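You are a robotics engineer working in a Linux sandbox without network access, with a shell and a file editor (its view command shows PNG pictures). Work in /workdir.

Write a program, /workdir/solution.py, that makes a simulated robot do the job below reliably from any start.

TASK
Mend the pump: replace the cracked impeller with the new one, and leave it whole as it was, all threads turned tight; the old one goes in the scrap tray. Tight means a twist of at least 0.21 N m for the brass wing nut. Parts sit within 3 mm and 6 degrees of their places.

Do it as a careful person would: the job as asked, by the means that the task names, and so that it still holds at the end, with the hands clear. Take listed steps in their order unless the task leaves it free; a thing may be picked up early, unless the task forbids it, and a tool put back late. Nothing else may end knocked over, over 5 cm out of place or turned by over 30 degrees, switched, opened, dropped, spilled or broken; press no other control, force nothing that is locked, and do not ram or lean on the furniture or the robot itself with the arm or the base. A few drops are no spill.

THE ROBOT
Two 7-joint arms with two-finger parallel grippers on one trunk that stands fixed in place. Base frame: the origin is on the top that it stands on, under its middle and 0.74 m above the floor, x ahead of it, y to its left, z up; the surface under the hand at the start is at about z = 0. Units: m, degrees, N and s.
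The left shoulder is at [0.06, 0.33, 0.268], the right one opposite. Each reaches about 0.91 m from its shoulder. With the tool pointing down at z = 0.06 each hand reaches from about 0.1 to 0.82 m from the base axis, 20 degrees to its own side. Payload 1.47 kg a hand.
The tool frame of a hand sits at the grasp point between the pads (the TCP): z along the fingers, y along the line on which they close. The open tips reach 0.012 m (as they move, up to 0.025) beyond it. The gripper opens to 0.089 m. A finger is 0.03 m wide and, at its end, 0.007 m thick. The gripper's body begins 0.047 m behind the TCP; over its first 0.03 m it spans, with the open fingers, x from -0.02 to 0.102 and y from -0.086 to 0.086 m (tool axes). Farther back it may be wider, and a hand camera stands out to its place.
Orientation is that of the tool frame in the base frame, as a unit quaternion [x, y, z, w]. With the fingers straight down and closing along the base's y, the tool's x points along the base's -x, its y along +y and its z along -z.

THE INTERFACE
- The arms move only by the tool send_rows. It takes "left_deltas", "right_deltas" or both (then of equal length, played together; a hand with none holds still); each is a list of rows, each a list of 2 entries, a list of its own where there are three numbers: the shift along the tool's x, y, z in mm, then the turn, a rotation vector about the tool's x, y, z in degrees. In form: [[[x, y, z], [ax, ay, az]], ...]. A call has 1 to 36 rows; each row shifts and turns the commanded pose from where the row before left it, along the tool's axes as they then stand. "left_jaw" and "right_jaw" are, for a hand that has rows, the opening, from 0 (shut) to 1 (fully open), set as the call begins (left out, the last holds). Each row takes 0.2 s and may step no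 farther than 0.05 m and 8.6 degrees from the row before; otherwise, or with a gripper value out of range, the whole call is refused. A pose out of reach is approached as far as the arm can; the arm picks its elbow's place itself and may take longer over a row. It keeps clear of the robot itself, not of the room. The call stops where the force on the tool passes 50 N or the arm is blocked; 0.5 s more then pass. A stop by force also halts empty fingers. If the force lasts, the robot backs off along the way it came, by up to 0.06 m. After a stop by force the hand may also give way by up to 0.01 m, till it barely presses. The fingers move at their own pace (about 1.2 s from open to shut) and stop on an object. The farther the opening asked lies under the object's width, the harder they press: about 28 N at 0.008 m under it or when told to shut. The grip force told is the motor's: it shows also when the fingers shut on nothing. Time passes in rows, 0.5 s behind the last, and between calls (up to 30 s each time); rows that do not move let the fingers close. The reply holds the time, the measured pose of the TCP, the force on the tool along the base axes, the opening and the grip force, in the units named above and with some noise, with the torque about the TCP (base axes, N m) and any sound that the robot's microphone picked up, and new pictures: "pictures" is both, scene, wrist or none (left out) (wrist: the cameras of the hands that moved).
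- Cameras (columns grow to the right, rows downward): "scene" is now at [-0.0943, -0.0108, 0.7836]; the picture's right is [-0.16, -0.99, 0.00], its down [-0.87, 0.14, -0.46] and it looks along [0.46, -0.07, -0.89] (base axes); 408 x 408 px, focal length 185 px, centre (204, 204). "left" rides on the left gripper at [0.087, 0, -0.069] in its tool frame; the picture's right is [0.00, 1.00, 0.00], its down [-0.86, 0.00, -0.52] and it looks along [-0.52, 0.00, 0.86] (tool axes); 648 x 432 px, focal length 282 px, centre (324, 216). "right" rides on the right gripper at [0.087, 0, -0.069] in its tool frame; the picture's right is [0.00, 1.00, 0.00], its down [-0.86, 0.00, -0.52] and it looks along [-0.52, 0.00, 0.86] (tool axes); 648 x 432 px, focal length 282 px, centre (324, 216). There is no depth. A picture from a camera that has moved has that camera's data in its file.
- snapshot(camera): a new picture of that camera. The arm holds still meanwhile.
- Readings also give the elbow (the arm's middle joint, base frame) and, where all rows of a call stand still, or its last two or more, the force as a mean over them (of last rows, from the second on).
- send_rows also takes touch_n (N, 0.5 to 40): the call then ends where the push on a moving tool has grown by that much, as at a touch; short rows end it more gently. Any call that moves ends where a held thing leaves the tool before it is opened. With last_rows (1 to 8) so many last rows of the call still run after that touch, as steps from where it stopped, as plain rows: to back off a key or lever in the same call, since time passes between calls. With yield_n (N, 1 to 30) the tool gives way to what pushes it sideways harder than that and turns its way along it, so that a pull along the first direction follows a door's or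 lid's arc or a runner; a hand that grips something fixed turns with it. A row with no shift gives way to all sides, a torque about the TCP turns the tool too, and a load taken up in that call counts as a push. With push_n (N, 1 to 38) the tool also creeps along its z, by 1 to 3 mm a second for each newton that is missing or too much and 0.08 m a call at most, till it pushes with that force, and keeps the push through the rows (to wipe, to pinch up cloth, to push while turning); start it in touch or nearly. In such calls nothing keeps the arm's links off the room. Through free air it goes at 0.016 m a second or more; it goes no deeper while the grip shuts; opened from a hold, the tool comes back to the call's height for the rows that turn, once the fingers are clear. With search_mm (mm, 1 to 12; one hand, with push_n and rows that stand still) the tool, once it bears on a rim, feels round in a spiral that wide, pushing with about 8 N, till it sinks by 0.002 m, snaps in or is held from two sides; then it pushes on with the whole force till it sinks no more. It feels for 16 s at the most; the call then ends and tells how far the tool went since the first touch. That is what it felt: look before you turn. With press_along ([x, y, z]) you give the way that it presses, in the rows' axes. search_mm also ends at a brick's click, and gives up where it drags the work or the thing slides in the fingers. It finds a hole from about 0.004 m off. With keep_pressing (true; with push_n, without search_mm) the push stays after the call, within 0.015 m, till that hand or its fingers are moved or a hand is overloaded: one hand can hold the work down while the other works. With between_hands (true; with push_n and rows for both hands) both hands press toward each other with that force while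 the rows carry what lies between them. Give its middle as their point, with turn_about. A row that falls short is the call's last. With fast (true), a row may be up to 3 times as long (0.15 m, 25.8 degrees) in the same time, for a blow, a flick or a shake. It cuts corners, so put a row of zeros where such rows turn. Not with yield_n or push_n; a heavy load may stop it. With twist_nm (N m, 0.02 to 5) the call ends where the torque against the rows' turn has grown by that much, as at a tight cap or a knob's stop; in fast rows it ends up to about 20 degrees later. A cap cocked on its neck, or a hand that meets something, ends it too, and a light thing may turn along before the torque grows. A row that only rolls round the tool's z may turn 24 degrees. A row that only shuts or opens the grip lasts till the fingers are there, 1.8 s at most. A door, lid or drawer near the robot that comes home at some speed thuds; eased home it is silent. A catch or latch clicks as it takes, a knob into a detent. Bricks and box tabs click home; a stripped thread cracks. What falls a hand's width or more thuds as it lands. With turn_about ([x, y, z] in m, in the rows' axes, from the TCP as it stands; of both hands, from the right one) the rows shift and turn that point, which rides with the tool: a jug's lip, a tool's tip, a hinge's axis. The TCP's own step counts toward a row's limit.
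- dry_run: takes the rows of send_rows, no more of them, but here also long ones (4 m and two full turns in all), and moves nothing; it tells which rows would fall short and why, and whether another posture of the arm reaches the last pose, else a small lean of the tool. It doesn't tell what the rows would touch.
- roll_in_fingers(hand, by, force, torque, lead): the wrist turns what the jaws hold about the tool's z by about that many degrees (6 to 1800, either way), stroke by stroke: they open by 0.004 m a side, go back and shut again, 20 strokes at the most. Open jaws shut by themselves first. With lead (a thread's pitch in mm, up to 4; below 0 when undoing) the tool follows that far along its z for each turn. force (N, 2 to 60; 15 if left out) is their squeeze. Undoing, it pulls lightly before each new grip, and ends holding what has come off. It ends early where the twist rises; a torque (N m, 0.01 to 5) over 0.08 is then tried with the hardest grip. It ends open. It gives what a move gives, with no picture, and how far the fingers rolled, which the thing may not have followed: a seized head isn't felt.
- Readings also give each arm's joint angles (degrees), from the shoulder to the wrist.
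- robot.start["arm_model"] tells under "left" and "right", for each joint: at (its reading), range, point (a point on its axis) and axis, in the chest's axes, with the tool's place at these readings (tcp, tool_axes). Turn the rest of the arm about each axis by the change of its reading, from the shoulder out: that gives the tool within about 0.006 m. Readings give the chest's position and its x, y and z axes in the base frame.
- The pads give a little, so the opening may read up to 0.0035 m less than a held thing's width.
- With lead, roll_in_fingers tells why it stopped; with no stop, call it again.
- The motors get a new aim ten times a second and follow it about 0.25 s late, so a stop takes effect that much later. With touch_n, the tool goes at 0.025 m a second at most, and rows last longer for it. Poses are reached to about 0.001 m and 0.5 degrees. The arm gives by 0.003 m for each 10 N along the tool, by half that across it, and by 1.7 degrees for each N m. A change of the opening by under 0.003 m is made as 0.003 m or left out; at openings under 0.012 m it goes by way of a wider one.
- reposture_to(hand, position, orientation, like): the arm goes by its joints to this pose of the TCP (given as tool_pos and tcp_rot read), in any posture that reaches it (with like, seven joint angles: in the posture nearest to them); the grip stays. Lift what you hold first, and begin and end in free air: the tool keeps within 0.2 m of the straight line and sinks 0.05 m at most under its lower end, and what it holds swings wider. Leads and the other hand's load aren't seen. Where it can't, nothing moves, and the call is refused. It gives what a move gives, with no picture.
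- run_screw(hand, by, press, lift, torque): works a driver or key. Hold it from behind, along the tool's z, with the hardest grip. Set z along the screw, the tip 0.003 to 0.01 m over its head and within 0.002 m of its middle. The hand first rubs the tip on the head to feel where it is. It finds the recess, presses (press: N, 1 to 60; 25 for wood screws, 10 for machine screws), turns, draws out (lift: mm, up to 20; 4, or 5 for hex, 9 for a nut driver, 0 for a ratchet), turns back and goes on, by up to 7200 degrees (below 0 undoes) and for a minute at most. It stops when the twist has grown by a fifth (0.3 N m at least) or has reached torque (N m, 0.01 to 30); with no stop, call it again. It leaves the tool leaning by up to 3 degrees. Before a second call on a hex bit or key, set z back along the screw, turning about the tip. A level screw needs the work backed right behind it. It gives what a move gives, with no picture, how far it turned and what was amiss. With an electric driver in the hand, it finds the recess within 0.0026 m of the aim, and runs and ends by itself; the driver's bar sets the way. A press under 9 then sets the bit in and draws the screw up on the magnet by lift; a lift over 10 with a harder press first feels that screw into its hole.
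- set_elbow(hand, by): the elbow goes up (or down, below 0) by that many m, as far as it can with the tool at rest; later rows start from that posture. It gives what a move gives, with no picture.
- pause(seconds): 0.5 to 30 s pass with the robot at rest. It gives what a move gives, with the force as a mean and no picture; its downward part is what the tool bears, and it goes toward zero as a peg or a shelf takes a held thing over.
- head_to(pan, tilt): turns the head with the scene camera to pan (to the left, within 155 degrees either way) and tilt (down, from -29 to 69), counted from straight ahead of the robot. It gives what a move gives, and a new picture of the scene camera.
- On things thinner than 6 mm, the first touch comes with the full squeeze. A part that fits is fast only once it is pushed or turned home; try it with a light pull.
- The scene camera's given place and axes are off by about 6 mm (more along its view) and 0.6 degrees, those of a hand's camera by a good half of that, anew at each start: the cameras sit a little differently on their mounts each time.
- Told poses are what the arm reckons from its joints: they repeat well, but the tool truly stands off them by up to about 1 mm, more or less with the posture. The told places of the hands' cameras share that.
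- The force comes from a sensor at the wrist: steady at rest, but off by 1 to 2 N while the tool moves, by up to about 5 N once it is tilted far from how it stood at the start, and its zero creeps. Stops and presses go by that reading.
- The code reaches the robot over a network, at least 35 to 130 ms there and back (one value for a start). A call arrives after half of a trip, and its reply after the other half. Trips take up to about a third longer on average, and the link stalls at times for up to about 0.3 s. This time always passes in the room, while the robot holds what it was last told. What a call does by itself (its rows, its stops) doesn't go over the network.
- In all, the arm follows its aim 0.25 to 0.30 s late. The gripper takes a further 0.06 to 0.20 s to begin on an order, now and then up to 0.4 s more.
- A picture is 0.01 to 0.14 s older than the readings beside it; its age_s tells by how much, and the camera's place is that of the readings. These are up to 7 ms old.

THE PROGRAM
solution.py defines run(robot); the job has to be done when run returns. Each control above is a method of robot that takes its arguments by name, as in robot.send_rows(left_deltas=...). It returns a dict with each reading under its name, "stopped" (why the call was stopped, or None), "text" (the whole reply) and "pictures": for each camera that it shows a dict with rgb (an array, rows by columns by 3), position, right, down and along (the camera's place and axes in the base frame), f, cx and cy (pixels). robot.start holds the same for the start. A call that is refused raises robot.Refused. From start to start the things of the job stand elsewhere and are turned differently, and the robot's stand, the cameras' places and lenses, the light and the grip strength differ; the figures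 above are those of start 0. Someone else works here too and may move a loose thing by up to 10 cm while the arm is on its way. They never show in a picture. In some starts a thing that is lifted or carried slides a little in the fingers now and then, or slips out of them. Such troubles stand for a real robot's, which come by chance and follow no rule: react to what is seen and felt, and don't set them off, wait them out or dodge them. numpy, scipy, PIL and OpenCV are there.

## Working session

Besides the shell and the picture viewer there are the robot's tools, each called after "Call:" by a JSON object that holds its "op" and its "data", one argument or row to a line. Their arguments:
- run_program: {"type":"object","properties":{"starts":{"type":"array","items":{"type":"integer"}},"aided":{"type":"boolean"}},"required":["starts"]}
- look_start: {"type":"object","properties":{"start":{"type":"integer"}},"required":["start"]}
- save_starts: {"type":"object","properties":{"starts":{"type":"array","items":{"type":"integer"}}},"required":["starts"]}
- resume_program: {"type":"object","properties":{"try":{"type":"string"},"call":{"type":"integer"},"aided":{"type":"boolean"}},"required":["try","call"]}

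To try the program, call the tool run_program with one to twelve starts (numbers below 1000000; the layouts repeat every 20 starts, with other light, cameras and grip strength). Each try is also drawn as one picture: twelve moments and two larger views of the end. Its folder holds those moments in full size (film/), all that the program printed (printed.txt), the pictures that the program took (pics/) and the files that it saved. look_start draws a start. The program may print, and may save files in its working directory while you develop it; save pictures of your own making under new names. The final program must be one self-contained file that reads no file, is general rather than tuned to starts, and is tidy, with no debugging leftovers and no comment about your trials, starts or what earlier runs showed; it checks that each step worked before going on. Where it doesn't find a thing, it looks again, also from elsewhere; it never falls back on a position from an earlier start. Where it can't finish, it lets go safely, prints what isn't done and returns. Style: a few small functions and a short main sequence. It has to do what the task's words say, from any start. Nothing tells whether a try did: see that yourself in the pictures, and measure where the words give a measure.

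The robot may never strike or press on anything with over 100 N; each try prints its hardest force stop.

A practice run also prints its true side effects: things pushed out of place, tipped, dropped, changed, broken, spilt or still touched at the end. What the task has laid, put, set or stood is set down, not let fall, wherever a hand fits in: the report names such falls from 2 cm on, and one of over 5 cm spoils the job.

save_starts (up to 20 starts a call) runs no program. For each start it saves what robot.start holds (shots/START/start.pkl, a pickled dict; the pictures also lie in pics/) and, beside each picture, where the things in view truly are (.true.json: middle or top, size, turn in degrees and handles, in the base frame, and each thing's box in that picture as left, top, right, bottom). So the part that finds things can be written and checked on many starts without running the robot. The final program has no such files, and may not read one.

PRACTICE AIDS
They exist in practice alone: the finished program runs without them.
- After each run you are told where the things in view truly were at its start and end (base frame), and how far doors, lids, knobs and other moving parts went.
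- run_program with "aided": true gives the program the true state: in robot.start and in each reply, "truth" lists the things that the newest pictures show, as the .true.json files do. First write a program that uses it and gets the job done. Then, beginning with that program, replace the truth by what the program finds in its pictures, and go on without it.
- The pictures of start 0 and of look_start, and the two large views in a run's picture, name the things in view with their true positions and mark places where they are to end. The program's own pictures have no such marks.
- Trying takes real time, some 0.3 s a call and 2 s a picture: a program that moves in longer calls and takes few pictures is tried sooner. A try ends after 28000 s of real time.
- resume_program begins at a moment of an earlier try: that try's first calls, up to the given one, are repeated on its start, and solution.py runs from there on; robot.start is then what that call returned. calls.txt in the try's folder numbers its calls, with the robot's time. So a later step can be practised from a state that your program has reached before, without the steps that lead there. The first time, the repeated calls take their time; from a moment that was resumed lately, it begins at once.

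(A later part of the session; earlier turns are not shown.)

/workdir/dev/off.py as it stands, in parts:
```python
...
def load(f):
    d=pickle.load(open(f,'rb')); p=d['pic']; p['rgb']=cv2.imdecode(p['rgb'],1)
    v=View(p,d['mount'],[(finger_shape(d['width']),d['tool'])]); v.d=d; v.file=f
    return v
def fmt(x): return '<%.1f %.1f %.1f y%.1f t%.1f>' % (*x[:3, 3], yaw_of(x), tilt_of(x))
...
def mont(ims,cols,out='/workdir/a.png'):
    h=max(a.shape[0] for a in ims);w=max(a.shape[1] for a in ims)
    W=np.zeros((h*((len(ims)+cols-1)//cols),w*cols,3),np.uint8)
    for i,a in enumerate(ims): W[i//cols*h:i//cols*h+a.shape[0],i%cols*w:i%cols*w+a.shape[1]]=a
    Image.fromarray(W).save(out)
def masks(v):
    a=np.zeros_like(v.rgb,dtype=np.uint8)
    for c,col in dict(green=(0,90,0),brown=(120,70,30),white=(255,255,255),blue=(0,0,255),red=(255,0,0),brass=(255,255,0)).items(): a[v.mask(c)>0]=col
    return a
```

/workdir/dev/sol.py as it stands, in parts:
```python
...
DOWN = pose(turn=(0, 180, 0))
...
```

View /workdir/a.png

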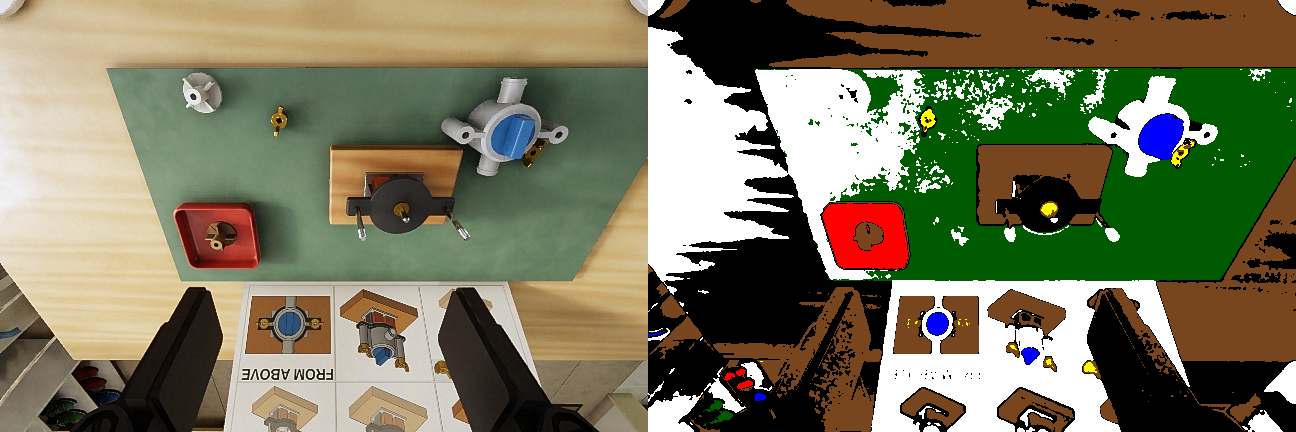

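```bash
cd /workdir && cat mk.sh && cat dev/a_geom.py dev/b_see.py
```

```text
#!/bin/bash
cd /workdir; cat dev/a_geom.py dev/b_see.py dev/c_hand.py dev/d_job.py > dev/sol.py
if [ "$1" = final ]; then cp dev/sol.py solution.py; else cat dev/sol.py $1 dev/z_log.py > solution.py; fi
python3 -m py_compile solution.py
"""Replace the pump's cracked impeller, using the right hand and its camera.

Lengths are in mm and angles in degrees. A pose is a 4 x 4 matrix; a thing's own
frame has its origin in the middle of its foot and z along its axis.
"""
from dataclasses import dataclass

import cv2
import numpy as np
from numpy.linalg import inv, norm
from scipy.optimize import least_squares
from scipy.spatial import ConvexHull
from scipy.spatial.transform import Rotation


class Trouble(Exception):
    """A step did not work."""


# ---------------------------------------------------------------- poses and shapes

def pose(at=(0, 0, 0), yaw=0.0, turn=(0, 0, 0)):
    matrix = np.eye(4)
    matrix[:3, :3] = cv2.Rodrigues(np.radians([0.0, 0.0, yaw]))[0] @ cv2.Rodrigues(np.radians(turn))[0]
    matrix[:3, 3] = at
    return matrix


DOWN = pose(turn=(0, 180, 0))


def nudge(step):
    """The pose of a step given as three shifts and a rotation vector."""
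    return pose(step[:3], turn=step[3:6])


def raised(place, by):
    return pose((0, 0, by)) @ place


def apply(place, points):
    return np.asarray(points) @ place[:3, :3].T + place[:3, 3]


def yaw_of(place):
    """The heading, counted within the span through which the wrist can turn."""
    return (np.degrees(np.arctan2(-place[0, 1], place[1, 1])) + 270) % 360 - 270


def tilt_of(place):
    return np.degrees(np.arccos(np.clip(place[2, 2], -1, 1)))


def drum(*rings, y=0.0):
    """The corners of a round piece with the given (radius, height) rings."""
    angles = np.radians(np.arange(0, 360, 15))
    return np.array([(r * np.cos(a), y + r * np.sin(a), z) for r, z in rings for a in angles])


def block(xs, ys, zs):
    return np.array([(x, y, z) for x in xs for y in ys for z in zs], float)


class Shape:
    """A rigid thing made of convex pieces, with sample points along its edges."""

    def __init__(self, *pieces):
        self.pieces, self.planes, samples = pieces, [], []
        for piece in pieces:
            hull = ConvexHull(piece)
            normals = hull.equations[:, :3]
            self.planes.append(np.unique(hull.equations.round(5), axis=0))
            for (face, corner), other in np.ndenumerate(hull.neighbors):
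                if face < other and normals[face] @ normals[other] < 0.999:
                    a, b = piece[np.delete(hull.simplices[face], corner)]
                    count = int(np.clip(norm(b - a) / 1.5, 1, 30))
                    samples += [(a + (b - a) * (n + 0.5) / count, (b - a) / norm(b - a),
                                 normals[face], normals[other]) for n in range(count)]
        self.points, self.ways, *self.normals = np.array(samples).transpose(1, 0, 2)

    def hides(self, points, eye):
        hidden = np.zeros(len(points), bool)
        for planes in self.planes:
            slope = (eye - points) @ planes[:, :3].T + 1e-9
            crossing = -(points @ planes[:, :3].T + planes[:, 3] + 0.02) / slope
            hidden |= np.where(slope < 0, crossing, 0).max(1) < np.where(slope > 0, crossing, 1).min(1)
        return hidden

    def edges(self, eye):
        """Points and directions of the outlines and creases that show from the eye."""
        one, other = (((eye - self.points) * n).sum(1) > 0 for n in self.normals)
        shown = (one != other) | (one & ((self.normals[0] * self.normals[1]).sum(1) < 0.8))
        shown[shown] = ~self.hides(self.points[shown], eye)
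        return self.points[shown], self.ways[shown]


# ---------------------------------------------------------------- the pump and its parts

BOARD = 9.0                 # thickness of the work board
PLATE = 66.0                # the motor's plate over its foot; the pump's frame lies on this plate
STUDS = (-47.0, 47.0)       # along the pump's y
STUD_TOP, SHAFT_TOP = 57.0, 26.0
NUT_SEAT, IMPELLER_SEAT = 44.0, 3.0
PITCH = 1.0
TRAY_FLOOR, TRAY_RIM = 4.0, 22.0

WING = ((7, 2.5), (12, 5.5), (16, 13), (15.4, 20.6), (11, 20.6), (7, 12))
NUT = Shape(drum((8.5, 0), (8.5, 11.8)), drum((3.4, -0.05), (3.4, 11.85)),
            *[np.array([(side * r, y, z) for r, z in WING for y in (-1.8, 1.8)]) for side in (-1, 1)])
IMPELLER = Shape(drum((20, 0), (20, 3.2)), drum((7.5, 1), (7.5, 28)), drum((3.2, -0.05), (3.2, 28.05)),
                 block((-19.4, 19.4), (-1.2, 1.2), (1, 14.5)), block((-1.2, 1.2), (-19.4, 19.4), (1, 14.5)))
CAP = Shape(drum((21, 43.9), (21, 45)), block((-18.6, 18.6), (-5.9, 5.9), (44, 61.3)))
HOUSING = Shape(*CAP.pieces, drum((29, 0), (29, 41), (26, 44)), block((-3, 3), (-40, 40), (0, 43.9)),
                drum((10, -50), (10, 50))[:, [2, 0, 1]] + (0, 0, 20),
                *[drum((9, 0), (9, 44), y=y) for y in STUDS],
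                *[drum((3.8, -0.05), (3.8, 44.05), y=y) for y in STUDS])
MOTOR = Shape(block((-50, 50), (-75, 75), (-PLATE, 20 - PLATE)), drum((34, -7.8), (34, 0)),
              block((-10.5, 10.5), (-56, 56), (-7.7, -0.1)), *[drum((3, -1), (3, 56), y=y) for y in STUDS])
PUMP = Shape(*MOTOR.pieces, *HOUSING.pieces)


@dataclass(eq=False)
class Part:
    name: str
    shape: Shape
    colour: str
    painted: Shape              # as much of the shape as has that colour
    period: float               # it looks the same after this turn
    grip_period: float          # it can be gripped the same way after this turn
    grip_height: float          # of the TCP over its foot
    grip_width: float
    place: np.ndarray = None    # where it was last seen


def wing_nut():
    return Part("wing nut", NUT, "brass", NUT, 180, 180, 28.5, 17)


def impeller(name, colour):
    return Part(name, IMPELLER, colour, IMPELLER, 90, 15, 41.5, 15)


def housing():
    return Part("housing", HOUSING, "blue", CAP, 180, 180, 72.5, 12)


# ---------------------------------------------------------------- seeing

COLOURS = {  # hue, its tolerance, least and most saturation, least value
    "green": (125, 50, 0.1, 0.75, 0.08), "blue": (213, 22, 0.36, 1, 0.1), "red": (358, 14, 0.35, 1, 0.12),
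    "brass": (46, 12, 0.66, 1, 0.1), "brown": (30, 12, 0.35, 0.9, 0.08), "white": (0, 180, 0, 0.2, 0.3)}


def finger_shape(width):
    return Shape(*[block((-17, 17), (side * (width / 2 - 0.7), side * (width / 2 + thick)), (-55, end))
                   for side in (-1, 1) for thick, end in ((9, 26), (16, 6), (40, -15))])


class View:
    """A picture with its camera's pose and the things known to stand in the way."""

    def __init__(self, picture, mount=np.eye(4), screens=()):
        self.rgb = picture["rgb"].astype(np.float32)
        self.tone = cv2.GaussianBlur(np.sqrt(self.rgb + 8), (0, 0), 0.7)
        self.focal, self.centre = picture["f"], np.array([picture["cx"], picture["cy"]]) - 0.5
        told = pose(np.array(picture["position"]) * 1000)
        told[:3, :3] = np.c_[picture["right"], picture["down"], picture["along"]]
        self.camera, self.screens = told @ mount, list(screens)

    def pixels(self, place, points):
        local = apply(inv(self.camera) @ place, points)
        return self.focal * local[..., :2] / np.maximum(local[..., 2:], 1) + self.centre

    def on_level(self, pixels, height):
        """Where the rays through the pixels meet a level plane."""
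        flat = (np.atleast_2d(pixels) - self.centre) / self.focal
        rays = np.c_[flat, np.ones(len(flat))] @ self.camera[:3, :3].T
        return self.camera[:3, 3] + rays * (height - self.camera[2, 3]) / np.minimum(rays[:, 2:], -0.01)

    def mask(self, colour):
        hue, tolerance, least, most, dim = COLOURS[colour]
        smooth = cv2.GaussianBlur(self.rgb / 255, (0, 0), 0.8)
        h, s, v = cv2.split(cv2.cvtColor(smooth, cv2.COLOR_RGB2HSV))
        greenish = smooth @ (-1, 2, -1) > 0.065 * smooth.sum(2)
        mask = (abs((h - hue + 180) % 360 - 180) <= tolerance) & (s >= least) & (s <= most) & (v > dim)
        return (mask & ~greenish if colour == "white" else mask).astype(np.uint8)

    def blobs(self, colour, height, least, most):
        """(middle, outline) of each patch of the colour whose length at that height lies in the range."""
        mask = cv2.morphologyEx(self.mask(colour), cv2.MORPH_CLOSE, np.ones((5, 5), np.uint8))
        found = []
        for contour in sorted(cv2.findContours(mask, cv2.RETR_EXTERNAL, cv2.CHAIN_APPROX_SIMPLE)[0],
                              key=cv2.contourArea, reverse=True):
            outline = cv2.convexHull(contour)[:, 0]
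            middle, sides, _ = cv2.minAreaRect(self.on_level(outline, height)[:, :2].astype(np.float32))
            if least <= max(sides) <= most and min(sides) > 0.25 * max(sides):
                found.append((np.array(middle), outline))
        return found

    def match(self, shape, place, reach):
        """For each edge point that shows: the nearest strong edge of the picture, its normal and strength."""
        points, ways = shape.edges((inv(place) @ self.camera)[:3, 3])
        shown = (abs(self.pixels(place, points) - self.centre) < self.centre - reach).all(1)
        for screen, at in self.screens:
            shown &= ~screen.hides(apply(inv(at) @ place, points), (inv(at) @ self.camera)[:3, 3])
        if shown.sum() < 20:
            return shape.points[:1], np.zeros((1, 2)), np.zeros((1, 2)), np.zeros(1)
        points, ways = points[shown], ways[shown]
        spots = self.pixels(place, points)
        across = (self.pixels(place, points + 0.1 * ways) - spots)[:, ::-1] * (-1, 1)
        across /= norm(across, axis=1, keepdims=True) + 1e-9
        steps = np.arange(-reach - 0.5, reach + 0.6, 0.25)
        probes = (spots[:, None] + steps[:, None] * across[:, None]).astype(np.float32)
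        lines = cv2.remap(self.tone, probes, None, cv2.INTER_CUBIC)
        slope = norm(lines[:, 4:] - lines[:, :-4], axis=2)
        peaks, steps = slope[:, 1:-1] * (slope[:, 1:-1] >= np.maximum(slope[:, :-2], slope[:, 2:])), steps[3:-3]
        best = (np.sqrt(peaks) * np.exp(-(steps / reach) ** 2)).argmax(1)
        strength = np.clip(peaks[np.arange(len(best)), best] / 0.7 - 0.3, 0, 1)
        return points, spots + steps[best, None] * across, across, strength


def fit_edges(views, shape, placing, spread, reaches):
    """Find the numbers q that lay the shape, at placing(view, q), onto the pictures' edges.

    Gives q, whose likely size is spread, and the share of the edges that then agree."""
    q, stiffness = np.zeros(len(spread)), np.array(spread, float) ** -2
    for reach in reaches:
        matches = [view.match(shape, placing(view, q), reach) for view in views]

        def misses(trial):
            return np.concatenate([((view.pixels(placing(view, trial), points) - spots) * across).sum(1)
                                   for view, (points, spots, across, _) in zip(views, matches)])

        strength, miss, step = np.concatenate([m[3] for m in matches]), misses(q), 0 * q
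        slopes = np.array([(misses(q + 0.01 * unit) - miss) / 0.01 for unit in np.eye(len(q))])
        for _ in range(6):
            weighted = slopes * strength / (1 + (4 * (miss + step @ slopes) / reach) ** 2)
            step = -np.linalg.solve(weighted @ slopes.T + np.diag(stiffness), weighted @ miss + stiffness * q)
        q = q + step
    return q, np.mean(strength * np.exp(-misses(q) ** 2))


LEVEL = (5, 5, 0.01, 0.01, 0.01, 10)    # how a thing that rests on a level top can be off


def locate(view, shape, guesses, spread=LEVEL, axes=np.eye(4)):
    """The best-fitting pose near any of the guesses, and its score. spread counts along the given axes."""
    def refined(guess, reaches):
        frame = axes.copy()
        frame[:3, 3] = apply(guess, shape.points.mean(0))
        local = inv(frame) @ guess
        q, score = fit_edges([view], shape, lambda _, q: frame @ nudge(q) @ local, spread, reaches)
        return frame @ nudge(q) @ local, score

    rough = sorted((refined(guess, (6, 4, 3)) for guess in guesses), key=lambda fit: -fit[1])
    return max((refined(place, (3, 2, 2)) for place, _ in rough[:4]), key=lambda fit: fit[1])


def bounds(pixels):
    return np.array([pixels.min(0), pixels.max(0)])


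def onto_outline(view, shape, place, outline):
    """Slide a pose sideways till the shape's image is centred on the outline."""
    for _ in range(2):
        middles = [bounds(view.pixels(place, shape.points)).mean(0), bounds(outline).mean(0)]
        now, wanted = view.on_level(middles, apply(place, shape.points)[:, 2].mean())
        place = pose(wanted - now) @ place
    return place


def spins(place, period):
    return [place @ pose(yaw=yaw) for yaw in np.arange(0, period, 15)]
```

```bash
cd /workdir && cat dev/c_hand.py dev/d_job.py
```

```text
# ---------------------------------------------------------------- moving

STILL = [[0, 0, 0], [0, 0, 0]]
WIDE = 89.0                 # the jaws' full opening
TIPS = 25.0                 # the nearly shut fingertips reach this far beyond the TCP
CLEAR = 152.0               # whatever is higher than this passes over the pump


def rows_between(start, goal, step):
    """Rows that shift and lean the tool from one pose to the other and then roll it."""
    roll = yaw_of(start) - yaw_of(goal)
    roll *= abs(roll) > 4
    change = inv(start) @ goal @ pose(yaw=-roll)
    shift, turn = change[:3, 3], Rotation.from_matrix(change[:3, :3]).as_rotvec(degrees=True)
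    count = int(max(min(norm(shift) / step, 22), norm(shift) / 48, norm(turn) / 8)) + 1
    rows = [[(shift / count @ pose(turn=turn * n / count)[:3, :3]).tolist(), (turn / count).tolist()]
            for n in range(count)]
    return rows + screw_rows(roll, pitch=0)


def screw_rows(angle, pitch=PITCH, step=22.6):
    count = int(np.ceil(abs(angle) / step))
    return [[[0, 0, pitch * angle / 360 / count], [0, 0, angle / count]] for _ in range(count)]


class Hand:
    """One arm, with its latest readings and what it holds."""

    def __init__(self, robot, side):
        self.robot, self.side = robot, side
        self.mount, self.zero = np.eye(4), np.zeros(6)
        self.held, self.grasp = None, None
        self.read(robot.start)

    def read(self, reply):
        self.tool = pose(np.array(reply[f"{self.side}_tool_pos"]) * 1000)
        self.tool[:3, :3] = Rotation.from_quat(reply[f"{self.side}_tcp_rot"]).as_matrix()
        self.load = np.r_[reply[f"{self.side}_wrist_force"], reply[f"{self.side}_moment"]] - self.zero
        self.width = reply[f"{self.side}_width"] * 1000
        return reply["stopped"]

    def tare(self):
        self.zero, self.load = self.zero + self.load, np.zeros(6)

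    def send(self, rows, opening=None, **options):
        if opening is not None:
            options[f"{self.side}_jaw"] = min(opening / WIDE, 1.0)
        return self.read(self.robot.send_rows(**{f"{self.side}_deltas": rows}, **options))

    def jaws(self, opening):
        self.send([STILL], opening)

    def move(self, goal, opening=None, step=30.0, **options):
        return self.send(rows_between(self.tool, goal, step) + [STILL], opening, **options)

    def shift(self, by):
        """Shift the aim along the base's axes and rest long enough for a steady force."""
        return self.send([[(np.array(by) @ self.tool[:3, :3]).tolist(), [0, 0, 0]], STILL, STILL])

    def travel(self, goal, opening=None):
        """Go up, over everything on the board, and down to the goal."""
        hanging = TIPS if self.held is None else max(TIPS, apply(self.grasp, self.held.shape.points)[:, 2].max())
        height = CLEAR + hanging
        stages = [(raised(self.tool, height - self.tool[2, 3]), None)] * bool(self.tool[2, 3] < height - 3)
        stages += [(raised(goal, height - goal[2, 3]), opening)] * bool(goal[2, 3] < height - 3)
        for stage, jaws in stages + [(goal, opening)]:
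            stopped = self.move(stage, jaws)
            if stopped or norm(self.tool[:3, 3] - stage[:3, 3]) > 10:
                raise Trouble(stopped or "a place is out of reach")

    def settle(self, goal):
        """Work off what the arm is left off its goal."""
        for _ in range(4):
            if norm((goal - self.tool)[:3, 3] * (1, 1, 0.4)) > 0.55:
                self.shift(0.6 * (goal - self.tool)[:3, 3])

    def press(self, height, limit):
        """Push or pull the TCP to a height, giving way sideways. False if the force reaches the limit first."""
        way = np.sign(height - self.tool[2, 3])
        for _ in range(45):
            left, spare = way * (height - self.tool[2, 3]), limit + way * self.load[2]
            if left < 0.3 or spare < 0:
                break
            aside = np.clip(0.12 * self.load[:2], -0.8, 0.8)
            if self.shift((*aside, way * np.clip(min(left, 0.3 * spare), 0.7, 2.5))):
                break
        return way * (height - self.tool[2, 3]) < 0.3

    def look(self):
        picture = self.robot.snapshot(camera=self.side)["pictures"][self.side]
        return View(picture, self.mount, [(finger_shape(self.width), self.tool)])


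# ---------------------------------------------------------------- finding the pump

def get_ready(robot, hand):
    """Take the left arm out of the way and give the right wrist room to turn."""
    Hand(robot, "left").move(pose((300, 560, 360)) @ DOWN)
    hand.move(raised(hand.tool, 370 - hand.tool[2, 3]))
    hand.read(robot.reposture_to(hand="right", position=[0.33, -0.17, 0.37], orientation=[0, 1, 0, 0],
                                 like=[25, -25, 10, 115, 5, 88, -140]))


def spot_cap(view):
    """Where the pump's blue cap shows in front of the green board, or None."""
    for _, board in view.blobs("green", BOARD, 250, 900):
        for middle, outline in view.blobs("blue", BOARD + PLATE + 52, 15, 75):
            if cv2.pointPolygonTest(board, outline.mean(0).tolist(), True) > -2:
                return middle
    return None


def find_pump(hand):
    """Look at the pump from several sides: this gives its pose and how the camera sits on the hand."""
    spot = spot_cap(View(hand.robot.snapshot(camera="scene")["pictures"]["scene"]))
    for y in (0, 150, -150):
        if spot is None:
            hand.travel(pose((280, y, 330)) @ DOWN)
            spot = spot_cap(hand.look())
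    if spot is None:
        raise Trouble("the pump is not to be seen")
    views, outlines = [], []
    for height, yaw in ((270, 0), (190, 0), (190, -90), (190, -180), (250, -135)):
        hand.travel(pose((*spot, height), yaw) @ DOWN, WIDE)
        views.append(hand.look())
        blobs = [b for b in views[-1].blobs("blue", BOARD + PLATE + 52, 30, 75) if norm(b[0] - spot) < 70]
        if not blobs:
            raise Trouble("the pump's cap is not to be seen")
        outlines.append(blobs[0][1])
        if len(views) == 1:
            spot = blobs[0][0]
    return calibrate(views, outlines, pose((*spot, BOARD + PLATE)))


def calibrate(views, outlines, guess):
    spread = np.array([4, 4, 4, 0.5, 0.5, 0.5, 20, 20, 10])

    def pump_at(q):
        return guess @ pose((q[6], q[7], 0), q[8])

    def placing(view, q):
        return view.camera @ inv(view.camera @ nudge(q)) @ pump_at(q)

    def from_outlines(yaw):
        start = np.r_[np.zeros(8), yaw]
        return least_squares(lambda q: np.r_[np.ravel([
            bounds(view.pixels(placing(view, q), CAP.points)) - bounds(outline)
            for view, outline in zip(views, outlines)]), (q - start) / np.r_[spread[:8], 0.1] * 2], start, loss="soft_l1")

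    def from_edges(start):
        q, score = fit_edges(views, PUMP, lambda view, q: placing(view, start + q), spread, (8, 6, 4, 3, 2, 2))
        return start + q, score

    rough = sorted((from_outlines(yaw) for yaw in range(-90, 90, 10)), key=lambda fit: fit.cost)
    q, score = max((from_edges(fit.x) for fit in rough[:4]), key=lambda fit: fit[1])
    if score < 0.4:
        raise Trouble("the pump does not look as it should")
    return pump_at(q), nudge(q)


# ---------------------------------------------------------------- the job

SHOULDER, REACH = np.array([60.0, -330.0]), 640.0
GOOD_FIT = 0.45


class Bench:
    """The work on the board: finding, taking and setting down loose parts."""

    def __init__(self, hand, pump):
        self.hand, self.pump = hand, pump

    def room(self, tool):
        """How far the hand's body stays from the pump and from what stands behind the board."""
        behind = block((200,), range(-320, 321, 20), (20, 80))
        points = apply(inv(tool) @ self.pump, np.vstack([PUMP.points[::12], behind]))
        boxes = (((41, 0, -62), (61, 86, 15)), ((30, 0, -150), (80, 70, 73)), ((0, 0, -25), (20, 60, 22)),
                 ((0, 0, 10), (15, 30, 15)))
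        return min(norm(np.maximum(abs(points - middle) - half, 0), axis=1).min() for middle, half in boxes)

    def overview(self, aside=-80):
        self.hand.travel(pose(self.pump[:3, 3] + (-60, aside, 200)) @ DOWN, None if self.hand.held else WIDE)
        return self.hand.look()

    def free_place(self, part):
        """A bare spot of the board with room for the part and the hand."""
        view, cell = self.overview(), 4
        grid = np.moveaxis(np.mgrid[-200:200:cell, -360:360:cell, -PLATE:1 - PLATE][..., 0], 0, -1)
        bare = cv2.remap(cv2.medianBlur(view.mask("green"), 5), view.pixels(self.pump, grid).astype(np.float32),
                         None, cv2.INTER_NEAREST)
        footprint = np.zeros((31, 31), np.uint8)
        footprint[tuple((15 + part.shape.points[:, :2] / cell).round().astype(int).T)] = 1
        margin = cv2.erode(cv2.distanceTransform(bare, cv2.DIST_L2, 5) * cell, footprint)
        merit = np.minimum(margin, 35) - 0.1 * norm(grid[..., :2], axis=2)
        merit[(margin < 8) | (norm(apply(self.pump, grid)[..., :2] - SHOULDER, axis=2) > REACH)] = -np.inf
        for index in np.argsort(-merit, axis=None)[:np.isfinite(merit).sum()]:
            place = self.pump @ pose(grid.reshape(-1, 3)[index])
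            if self.room(raised(place, part.grip_height) @ DOWN) > 25:
                return place
        raise Trouble(f"there is no room for the {part.name}")

    def grip_pose(self, part, place, period=None):
        yaws = (yaw_of(place) + np.arange(0, 360, period or part.grip_period) + 340) % 360 - 340
        tools = [pose(place[:3, 3] + (0, 0, part.grip_height), yaw) @ DOWN for yaw in yaws if yaw > -210]
        return max(tools, key=lambda tool: min(self.room(tool), 12) - 0.02 * abs(yaw_of(tool)))

    def patches(self, view, part, near):
        size, level = np.ptp(part.painted.points, axis=0).max(), BOARD + part.painted.points[:, 2].mean()
        blobs = view.blobs(part.colour, level, 0.5 * size, 1.8 * size)
        blobs = [b for b in blobs if (abs(apply(inv(self.pump), (*b[0], 0))[:2] - (0, 0)) < (185, 400)).all()]
        return sorted(blobs, key=lambda blob: norm(blob[0] - near))

    def recognise(self, view, part, outline):
        guesses = [onto_outline(view, part.painted, place, outline)
                   for place in spins(pose(view.on_level(outline.mean(0), BOARD)[0]), part.period)]
        return locate(view, part.shape, guesses)

    def find(self, part):
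        """Find a loose part and measure its pose from close by."""
        near = (self.pump if part.place is None else part.place)[:2, 3]
        for aside in (-80, 60, -220):
            for spot, _ in self.patches(self.overview(aside), part, near)[:4]:
                if (abs(apply(inv(self.pump), (*spot, 0))[:2]) < (50, 75)).all():
                    continue
                self.hand.travel(raised(self.grip_pose(part, pose((*spot, BOARD)), 15), 40), WIDE)
                view = self.hand.look()
                for _, outline in self.patches(view, part, spot)[:1]:
                    place, score = self.recognise(view, part, outline)
                    if score > GOOD_FIT:
                        part.place = place
                        return
        raise Trouble(f"the {part.name} is not to be seen")

    def close_on(self, part):
        hand, tool = self.hand, self.grip_pose(part, part.place)
        if abs(yaw_of(tool) - yaw_of(hand.tool)) > 25 or norm((tool - hand.tool)[:2, 3]) > 25:
            hand.travel(raised(tool, 25), part.grip_width + 22)
        else:
            hand.move(raised(tool, 25), part.grip_width + 22)
        if hand.move(tool, step=5, touch_n=5):
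            raise Trouble(f"something is in the way of the {part.name}")
        hand.settle(tool)
        hand.tare()
        hand.jaws(0)
        if abs(hand.width - part.grip_width) > 3:
            raise Trouble(f"the fingers missed the {part.name}")
        hand.held, hand.grasp = part, inv(hand.tool) @ part.place

    def check_grasp(self):
        """Measure how the part sits in the fingers now."""
        hand, part = self.hand, self.hand.held
        view = hand.look()
        if hand.width < part.grip_width - 4:
            hand.held = None
            raise Trouble(f"the {part.name} slipped out")
        spread = (2, 0.3, 0.2, 0.01, 0.3, 10)
        place, score = locate(view, part.shape, [hand.tool @ hand.grasp @ pose(yaw=y) for y in (0, -15, 15)], spread, hand.tool)
        if score < GOOD_FIT:
            raise Trouble(f"the {part.name} has shifted in the fingers")
        hand.grasp = inv(hand.tool) @ place
        view.screens.append((part.shape, place))
        return view

    def tool_for(self, place):
        """The tool's pose that stands the held part on a place, with the hand at that place's heading."""
        tool = place @ inv(self.hand.grasp)
        if self.hand.held.shape is HOUSING:
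            return place @ pose(yaw=180 * round((yaw_of(place) - yaw_of(tool)) / 180)) @ inv(self.hand.grasp)
        return place @ pose(yaw=yaw_of(place) - yaw_of(tool)) @ inv(self.hand.grasp)

    def release(self):
        hand, part = self.hand, self.hand.held
        part.place, hand.held = hand.tool @ hand.grasp, None
        hand.jaws(part.grip_width + 22)
        hand.move(raised(hand.tool, 35))

    def set_down(self, place):
        hand = self.hand
        hand.travel(raised(self.tool_for(place), 35))
        self.check_grasp()
        if not hand.move(raised(self.tool_for(place), -5), step=3, touch_n=3):
            raise Trouble("nothing bears the part")
        self.release()

    def see_pump(self, view, shape):
        place, score = locate(view, shape, [self.pump], (1, 1, 0.01, 0.01, 0.01, 0.02))
        if score < 0.35:
            raise Trouble("the pump does not look as it should")
        self.pump = place

    def see_on_pump(self, part, seat, shape):
        self.hand.travel(raised(self.pump @ pose(seat), part.grip_height + 35) @ DOWN, 60)
        view = self.hand.look()
        self.see_pump(view, shape)
        part.place, score = locate(view, part.shape, spins(self.pump @ pose(seat), part.period), (0.1, 0.1, 0.01, 0.01, 0.01, 10))
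        return score

    def undo_nut(self, nut, y):
        hand, spot = self.hand, self.free_place(nut)
        if self.see_on_pump(nut, (0, y, NUT_SEAT), PUMP) < 0.35:
            raise Trouble("no nut")
        yaw = (yaw_of(nut.place) + 210) % 180 - 210
        axis = self.pump @ pose((0, y, NUT_SEAT + nut.grip_height))
        hand.travel(pose(raised(axis, 25)[:3, 3], yaw) @ DOWN, 42)
        for _ in range(24):
            tool = pose(axis[:3, 3], yaw) @ DOWN
            hand.move(tool, step=6)
            hand.settle(tool)
            hand.tare()
            hand.jaws(0)
            if not 13 < hand.width < 22:
                raise Trouble("the fingers missed the wing nut")
            hand.send(screw_rows(yaw) + [[[0, 0, -2.5], [0, 0, 0]], STILL, STILL])
            axis, yaw = raised(axis, -yaw / 360 * PITCH), -180
            if hand.load[2] > -3 and hand.press(axis[2, 3] + 10, 6):
                hand.held, hand.grasp = nut, inv(raised(DOWN, nut.grip_height))
                return self.set_down(spot)
            hand.jaws(42)
        raise Trouble("the wing nut does not come off")

    def lift_housing(self, part):
        spot = self.free_place(part)
        self.see_on_pump(part, (0, 0, 0), PUMP)
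        self.close_on(part)
        if self.hand.move(raised(self.hand.tool, STUD_TOP + 8), step=5, touch_n=20):
            raise Trouble("the housing sticks")
        self.set_down(spot)

    def find_tray(self, view):
        blobs = view.blobs("red", BOARD + 18, 80, 140)
        if not blobs:
            raise Trouble("the scrap tray is not to be seen")
        return pose((*blobs[0][0], BOARD + TRAY_FLOOR))

    def scrap_impeller(self, old):
        hand, tray = self.hand, self.find_tray(self.overview())
        self.see_on_pump(old, (0, 0, IMPELLER_SEAT), MOTOR)
        self.close_on(old)
        if not hand.press(hand.tool[2, 3] + SHAFT_TOP, 44):
            raise Trouble("the cracked impeller sticks")
        hand.travel(raised(self.tool_for(tray), 140))
        self.set_down(self.find_tray(self.check_grasp()))

    def lower_onto(self, seat, pin_top, shape):
        """Slip the held part over the end of its pin or pins."""
        hand = self.hand
        entry = pin_top - seat[2]
        hand.travel(raised(self.tool_for(self.pump @ pose(seat)), entry + 12))
        for aside in ((0, 0), (0.8, 0), (-0.8, 0), (0, 0.8), (0, -0.8)):
            self.see_pump(self.check_grasp(), shape)
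            home = self.tool_for(self.pump @ pose(seat) @ pose((*aside, 0)))
            hand.move(raised(home, entry + 2), step=5)
            hand.settle(raised(home, entry + 2))
            hand.tare()
            if hand.press(home[2, 3] + entry - 4, 8):
                return home
            hand.move(raised(home, entry + 12), step=5)
        raise Trouble(f"the {hand.held.name} does not go on")

    def fit_impeller(self, new):
        self.find(new)
        self.close_on(new)
        home = self.lower_onto((0, 0, IMPELLER_SEAT), SHAFT_TOP, MOTOR)
        self.hand.press(home[2, 3] - 2, 38)
        self.release()
        self.hand.look()

    def fit_housing(self, part):
        self.find(part)
        self.close_on(part)
        home = self.lower_onto((0, 0, 0), STUD_TOP, MOTOR)
        self.hand.move(home, step=5, touch_n=5)
        self.hand.press(home[2, 3] - 2, 10)
        self.release()

    def fit_nut(self, nut, y):
        hand = self.hand
        self.find(nut)
        self.close_on(nut)
        home = self.lower_onto((0, y, NUT_SEAT), STUD_TOP, PUMP)
        hand.press(home[2, 3], 3)
        axis = self.pump @ pose((0, y, NUT_SEAT + nut.grip_height))
        height = hand.tool[2, 3] - home[2, 3]
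        for _ in range(24):
            if hand.send(screw_rows(180 + yaw_of(hand.tool)) + [STILL] * 2, twist_nm=0.15):
                break
            hand.jaws(42)
            height = max(height - PITCH / 2, 0)
            tool = pose(raised(axis, height)[:3, 3]) @ DOWN
            hand.move(tool)
            hand.settle(tool)
            hand.tare()
            hand.jaws(0)
        for _ in range(20):
            hand.send(screw_rows(2) + [STILL] * 3)
            if hand.load[5] > 0.32:
                break
        hand.look()
        self.release()


def run(robot):
    hand = Hand(robot, "right")
    get_ready(robot, hand)
    pump, hand.mount = find_pump(hand)
    bench = Bench(hand, pump)
    nuts, cover = [wing_nut(), wing_nut()], housing()
    for nut, y in zip(nuts, STUDS):
        bench.undo_nut(nut, y)
    bench.lift_housing(cover)
    bench.scrap_impeller(impeller("cracked impeller", "brown"))
    bench.fit_impeller(impeller("new impeller", "white"))
    bench.fit_housing(cover)
    for nut, y in zip(nuts, STUDS):
        bench.fit_nut(nut, y)
```

```bash
cd /workdir && cat dev/z_log.py dev/off.py dev/x1.py; ls runs; ls
```

```text
# ======== DEV LOGGING
import pickle as _pk, sys as _sys, traceback as _tb, types as _ty
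np.set_printoptions(suppress=True, precision=2, linewidth=200)
_S = dict(n=0, f=None, depth=0)
def _w(*a):
    if _S['f'] is None: _S['f'] = open('log.txt', 'w')
    print(*a, file=_S['f'], flush=True)
def _fmt(x):
    if isinstance(x, np.ndarray) and x.shape == (4, 4):
        t = tilt_of(x)
        return '<%.1f %.1f %.1f y%.1f t%.1f>' % (*x[:3, 3], yaw_of(x), t)
    if isinstance(x, Part): return x.name
    if isinstance(x, (float, np.floating)): return '%.2f' % x
    if isinstance(x, tuple): return '(' + ', '.join(map(_fmt, x)) + ')'
    if isinstance(x, (str, int, bool, np.bool_)) or x is None: return str(x)[:90]
    return '.'
class _Robot:
    def __init__(s, r): s._r = r; s.start = r.start; s.Refused = r.Refused
    def __getattr__(s, k):
        def f(**kw):
            r = getattr(s._r, k)(**kw); _S['n'] += 1; _S['last'] = r
            if 'right_tool_pos' in r:
                T = pose(np.array(r['right_tool_pos']) * 1000); T[:3, :3] = Rotation.from_quat(r['right_tcp_rot']).as_matrix()
                ex = [l[:110] for l in r['text'].split('\n') if not l.startswith(('left', 'right_', 'chest', 'head', 't:', 'right joints'))]
                _w('      #%d t%.0f %s' % (_S['n'], r['t'], _sys._getframe(2).f_code.co_name), _fmt(T @ DOWN), 'F', *r['right_wrist_force'], 'Mz', r['right_moment'][2], 'w%.1f' % (r['right_width'] * 1000), 'g%.0f' % r['right_grasp_force'], *ex)
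            return r
        return f
def _wrap(owner, name):
    fn = getattr(owner, name) if owner else globals()[name]
    def g(*a, **k):
        if name != 'locate': _w(' ' * _S['depth'] + '>', name, '#%d' % _S['n'], *[_fmt(x) for x in a])
        _S['depth'] += 1
        try: r = fn(*a, **k)
        except Exception as e:
            _w(' ' * _S['depth'] + '!!', name, repr(e)[:200]); raise
        finally: _S['depth'] -= 1
        if name == 'locate': _w(' ' * _S['depth'] + '= locate', [n for n, v in globals().items() if v is a[1]][:1], len(a[2]), _fmt(a[2][0]), '->', _fmt(r))
        elif r is not None and _fmt(r) != '.': _w(' ' * _S['depth'] + '=', name, _fmt(r))
        return r
    if owner: setattr(owner, name, g)
    else: globals()[name] = g
_look = Hand.look
def _look2(s):
    v = _look(s); r = _S['last']
    tr = [t for t in r.get('truth', []) if 'tilt' in t and t['name'].split()[-1] in ('nut', 'impeller', 'housing', 'tray')]
    p = dict(r['pictures'][s.side]); p['rgb'] = cv2.imencode('.png', p['rgb'])[1]
    _pk.dump(dict(pic=p, tool=s.tool, width=s.width, mount=s.mount, truth=r.get('truth'), held=s.held and s.held.name, grasp=s.grasp, by=_sys._getframe(1).f_code.co_name, pump=getattr(_S.get('bench'), 'pump', None)), open('v%04d.pkl' % _S['n'], 'wb'))
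    now = ['%s %s y%.0f t%.0f' % (t['name'], [round(c * 1000) for c in t['centre']], t['yaw'], t['tilt']) for t in tr]
    _w('    LOOK v%04d' % _S['n'], '; '.join(x for x in now if x not in _S.get('tr', []))); _S['tr'] = now
    return v
Hand.look = _look2
_init = Bench.__init__
def _init2(s, *a): _S['bench'] = s; _init(s, *a)
Bench.__init__ = _init2
_QUIET = set('room grip_pose patches tool_for pose nudge raised apply yaw_of tilt_of drum block wing_nut impeller housing finger_shape fit_edges bounds onto_outline spins rows_between screw_rows run dataclass least_squares'.split()) | set(globals().get('_MORE_QUIET', ()))
for _k, _v in list(vars(Bench).items()):
    if isinstance(_v, _ty.FunctionType) and _k[0] != '_' and _k not in _QUIET: _wrap(Bench, _k)
for _k, _v in list(globals().items()):
    if isinstance(_v, _ty.FunctionType) and _k[0] != '_' and _k not in _QUIET: _wrap(None, _k)
_run = run
def run(robot):
    try: _run(_Robot(robot))
    except Exception:
        _w(_tb.format_exc()); print(_tb.format_exc()[-200:])
        robot.snapshot(camera='right')
import sys,pickle,glob,json,time,os; sys.path.insert(0,'/workdir/dev')
from sol import *
from PIL import Image
np.set_printoptions(suppress=True,precision=2,linewidth=170)
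def load(f):
    d=pickle.load(open(f,'rb')); p=d['pic']; p['rgb']=cv2.imdecode(p['rgb'],1)
    v=View(p,d['mount'],[(finger_shape(d['width']),d['tool'])]); v.d=d; v.file=f
    return v
def fmt(x): return '<%.1f %.1f %.1f y%.1f t%.1f>' % (*x[:3, 3], yaw_of(x), tilt_of(x))
def truth(v,name): return [t for t in v.d['truth'] or [] if name in t['name'] and 'tilt' in t]
def overlay(v,items,size=300,pad=10,text=''):
    pts=np.vstack([v.pixels(T,v.match(sh,T,2)[0]) for sh,T in items])
    c=np.clip(bounds(pts).mean(0),0,[640,425]); h=min(np.ptp(pts,axis=0).max()/2+pad,300)
    lo=np.maximum(c-h,0).astype(int); hi=(c+h).astype(int); s=size/(2*h)
    a=cv2.resize(v.rgb[lo[1]:hi[1],lo[0]:hi[0]],None,fx=s,fy=s,interpolation=cv2.INTER_CUBIC).clip(0,255).astype(np.uint8)
    for u in ((pts-lo+0.5)*s-0.5): cv2.circle(a,tuple(int(x) for x in u.round()),1,(255,0,255),-1)
    cv2.putText(a,text,(2,12),0,0.4,(255,255,0),1)
    return a
def mont(ims,cols,out='/workdir/a.png'):
    h=max(a.shape[0] for a in ims);w=max(a.shape[1] for a in ims)
    W=np.zeros((h*((len(ims)+cols-1)//cols),w*cols,3),np.uint8)
    for i,a in enumerate(ims): W[i//cols*h:i//cols*h+a.shape[0],i%cols*w:i%cols*w+a.shape[1]]=a
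    Image.fromarray(W).save(out)
def masks(v):
    a=np.zeros_like(v.rgb,dtype=np.uint8)
    for c,col in dict(green=(0,90,0),brown=(120,70,30),white=(255,255,255),blue=(0,0,255),red=(255,0,0),brass=(255,255,0)).items(): a[v.mask(c)>0]=col
    return a

def run(robot):
    hand = Hand(robot, "right")
    get_ready(robot, hand)
    pump, hand.mount = find_pump(hand)
    bench = Bench(hand, pump)
    new = impeller("new impeller", "white")
    for k in range(3):
        bench.overview()
        t = [t for t in _S['last']['truth'] if t['name'] == 'new impeller'][0]
        new.place = pose(np.array(t['centre']) * 1000)
        bench.find(new)
        try:
            bench.close_on(new)
            home = new.place
            bench.check_grasp()
            for p in (pose(home[:3, 3] + (0, 0, 60)), pose(pump[:3, 3] + (0, -100, 80)), pose(pump[:3, 3] + (0, 0, 80))):
                hand.travel(bench.tool_for(p)); hand.look()
            bench.set_down(pose(home[:3, 3], yaw_of(bench.grip_pose(new, home))))
        except Trouble as e:
            print(k, e); hand.held = None; hand.look()
002_start0
003_start0
004_start0
005_start0
006_start0
007_start0
008_start0
009_start1
009_start16
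009_start19
009_start2
009_start4
009_start8
__pycache__
a.png
all_scene.png
b.png
dev
ls_truth.py
mk.sh
mont.py
pics
runs
shots
solution.py
start0
```

```bash
cd /workdir && ls runs/009_start4 && cat > /tmp/a.py <<'E'
import sys; sys.path.insert(0,'/workdir/dev')
from off import *
fs=sorted(glob.glob('/workdir/runs/009_start4/v*.pkl'))
ims=[]
for f in fs[-2:]:
    v=load(f); ims+= [v.rgb.astype(np.uint8), masks(v)]; print(f, fmt(v.d['tool']@DOWN))
mont(ims,2)
E
python3 /tmp/a.py; grep -v '^      #' runs/009_start4/log.txt | head -20
```

```text
calls.txt
film
film.png
log.txt
pics
printed.txt
solution.py
v0006.pkl
v0008.pkl
v0010.pkl
v0012.pkl
/workdir/runs/009_start4/v0010.pkl <296.3 127.6 189.6 y-89.9 t0.2>
/workdir/runs/009_start4/v0012.pkl <296.8 127.6 190.1 y-179.8 t0.3>
> get_ready #0 . .
> find_pump #3 .
 > spot_cap #4 .
    LOOK v0006 new impeller [244, -108, 23] y168 t0; pump housing [295, 130, 106] y-90 t0; brass wing nut [295, 177, 129] y-90 t0; brass wing nut [295, 83, 129] y-90 t0; scrap tray [361, -45, 20] y122 t0
    LOOK v0008 
    LOOK v0010 
    LOOK v0012 
 !! find_pump Trouble("the pump's cap is not to be seen")
Traceback (most recent call last):
  File "solution.py", line 775, in run
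    try: _run(_Robot(robot))
         ~~~~^^^^^^^^^^^^^^^
  File "solution.py", line 695, in run
    pump, hand.mount = find_pump(hand)
                       ~~~~~~~~~^^^^^^
  File "solution.py", line 746, in g
    try: r = fn(*a, **k)
             ~~^^^^^^^^^
  File "solution.py", line 403, in find_pump
    raise Trouble("the pump's cap is not to be seen")
```

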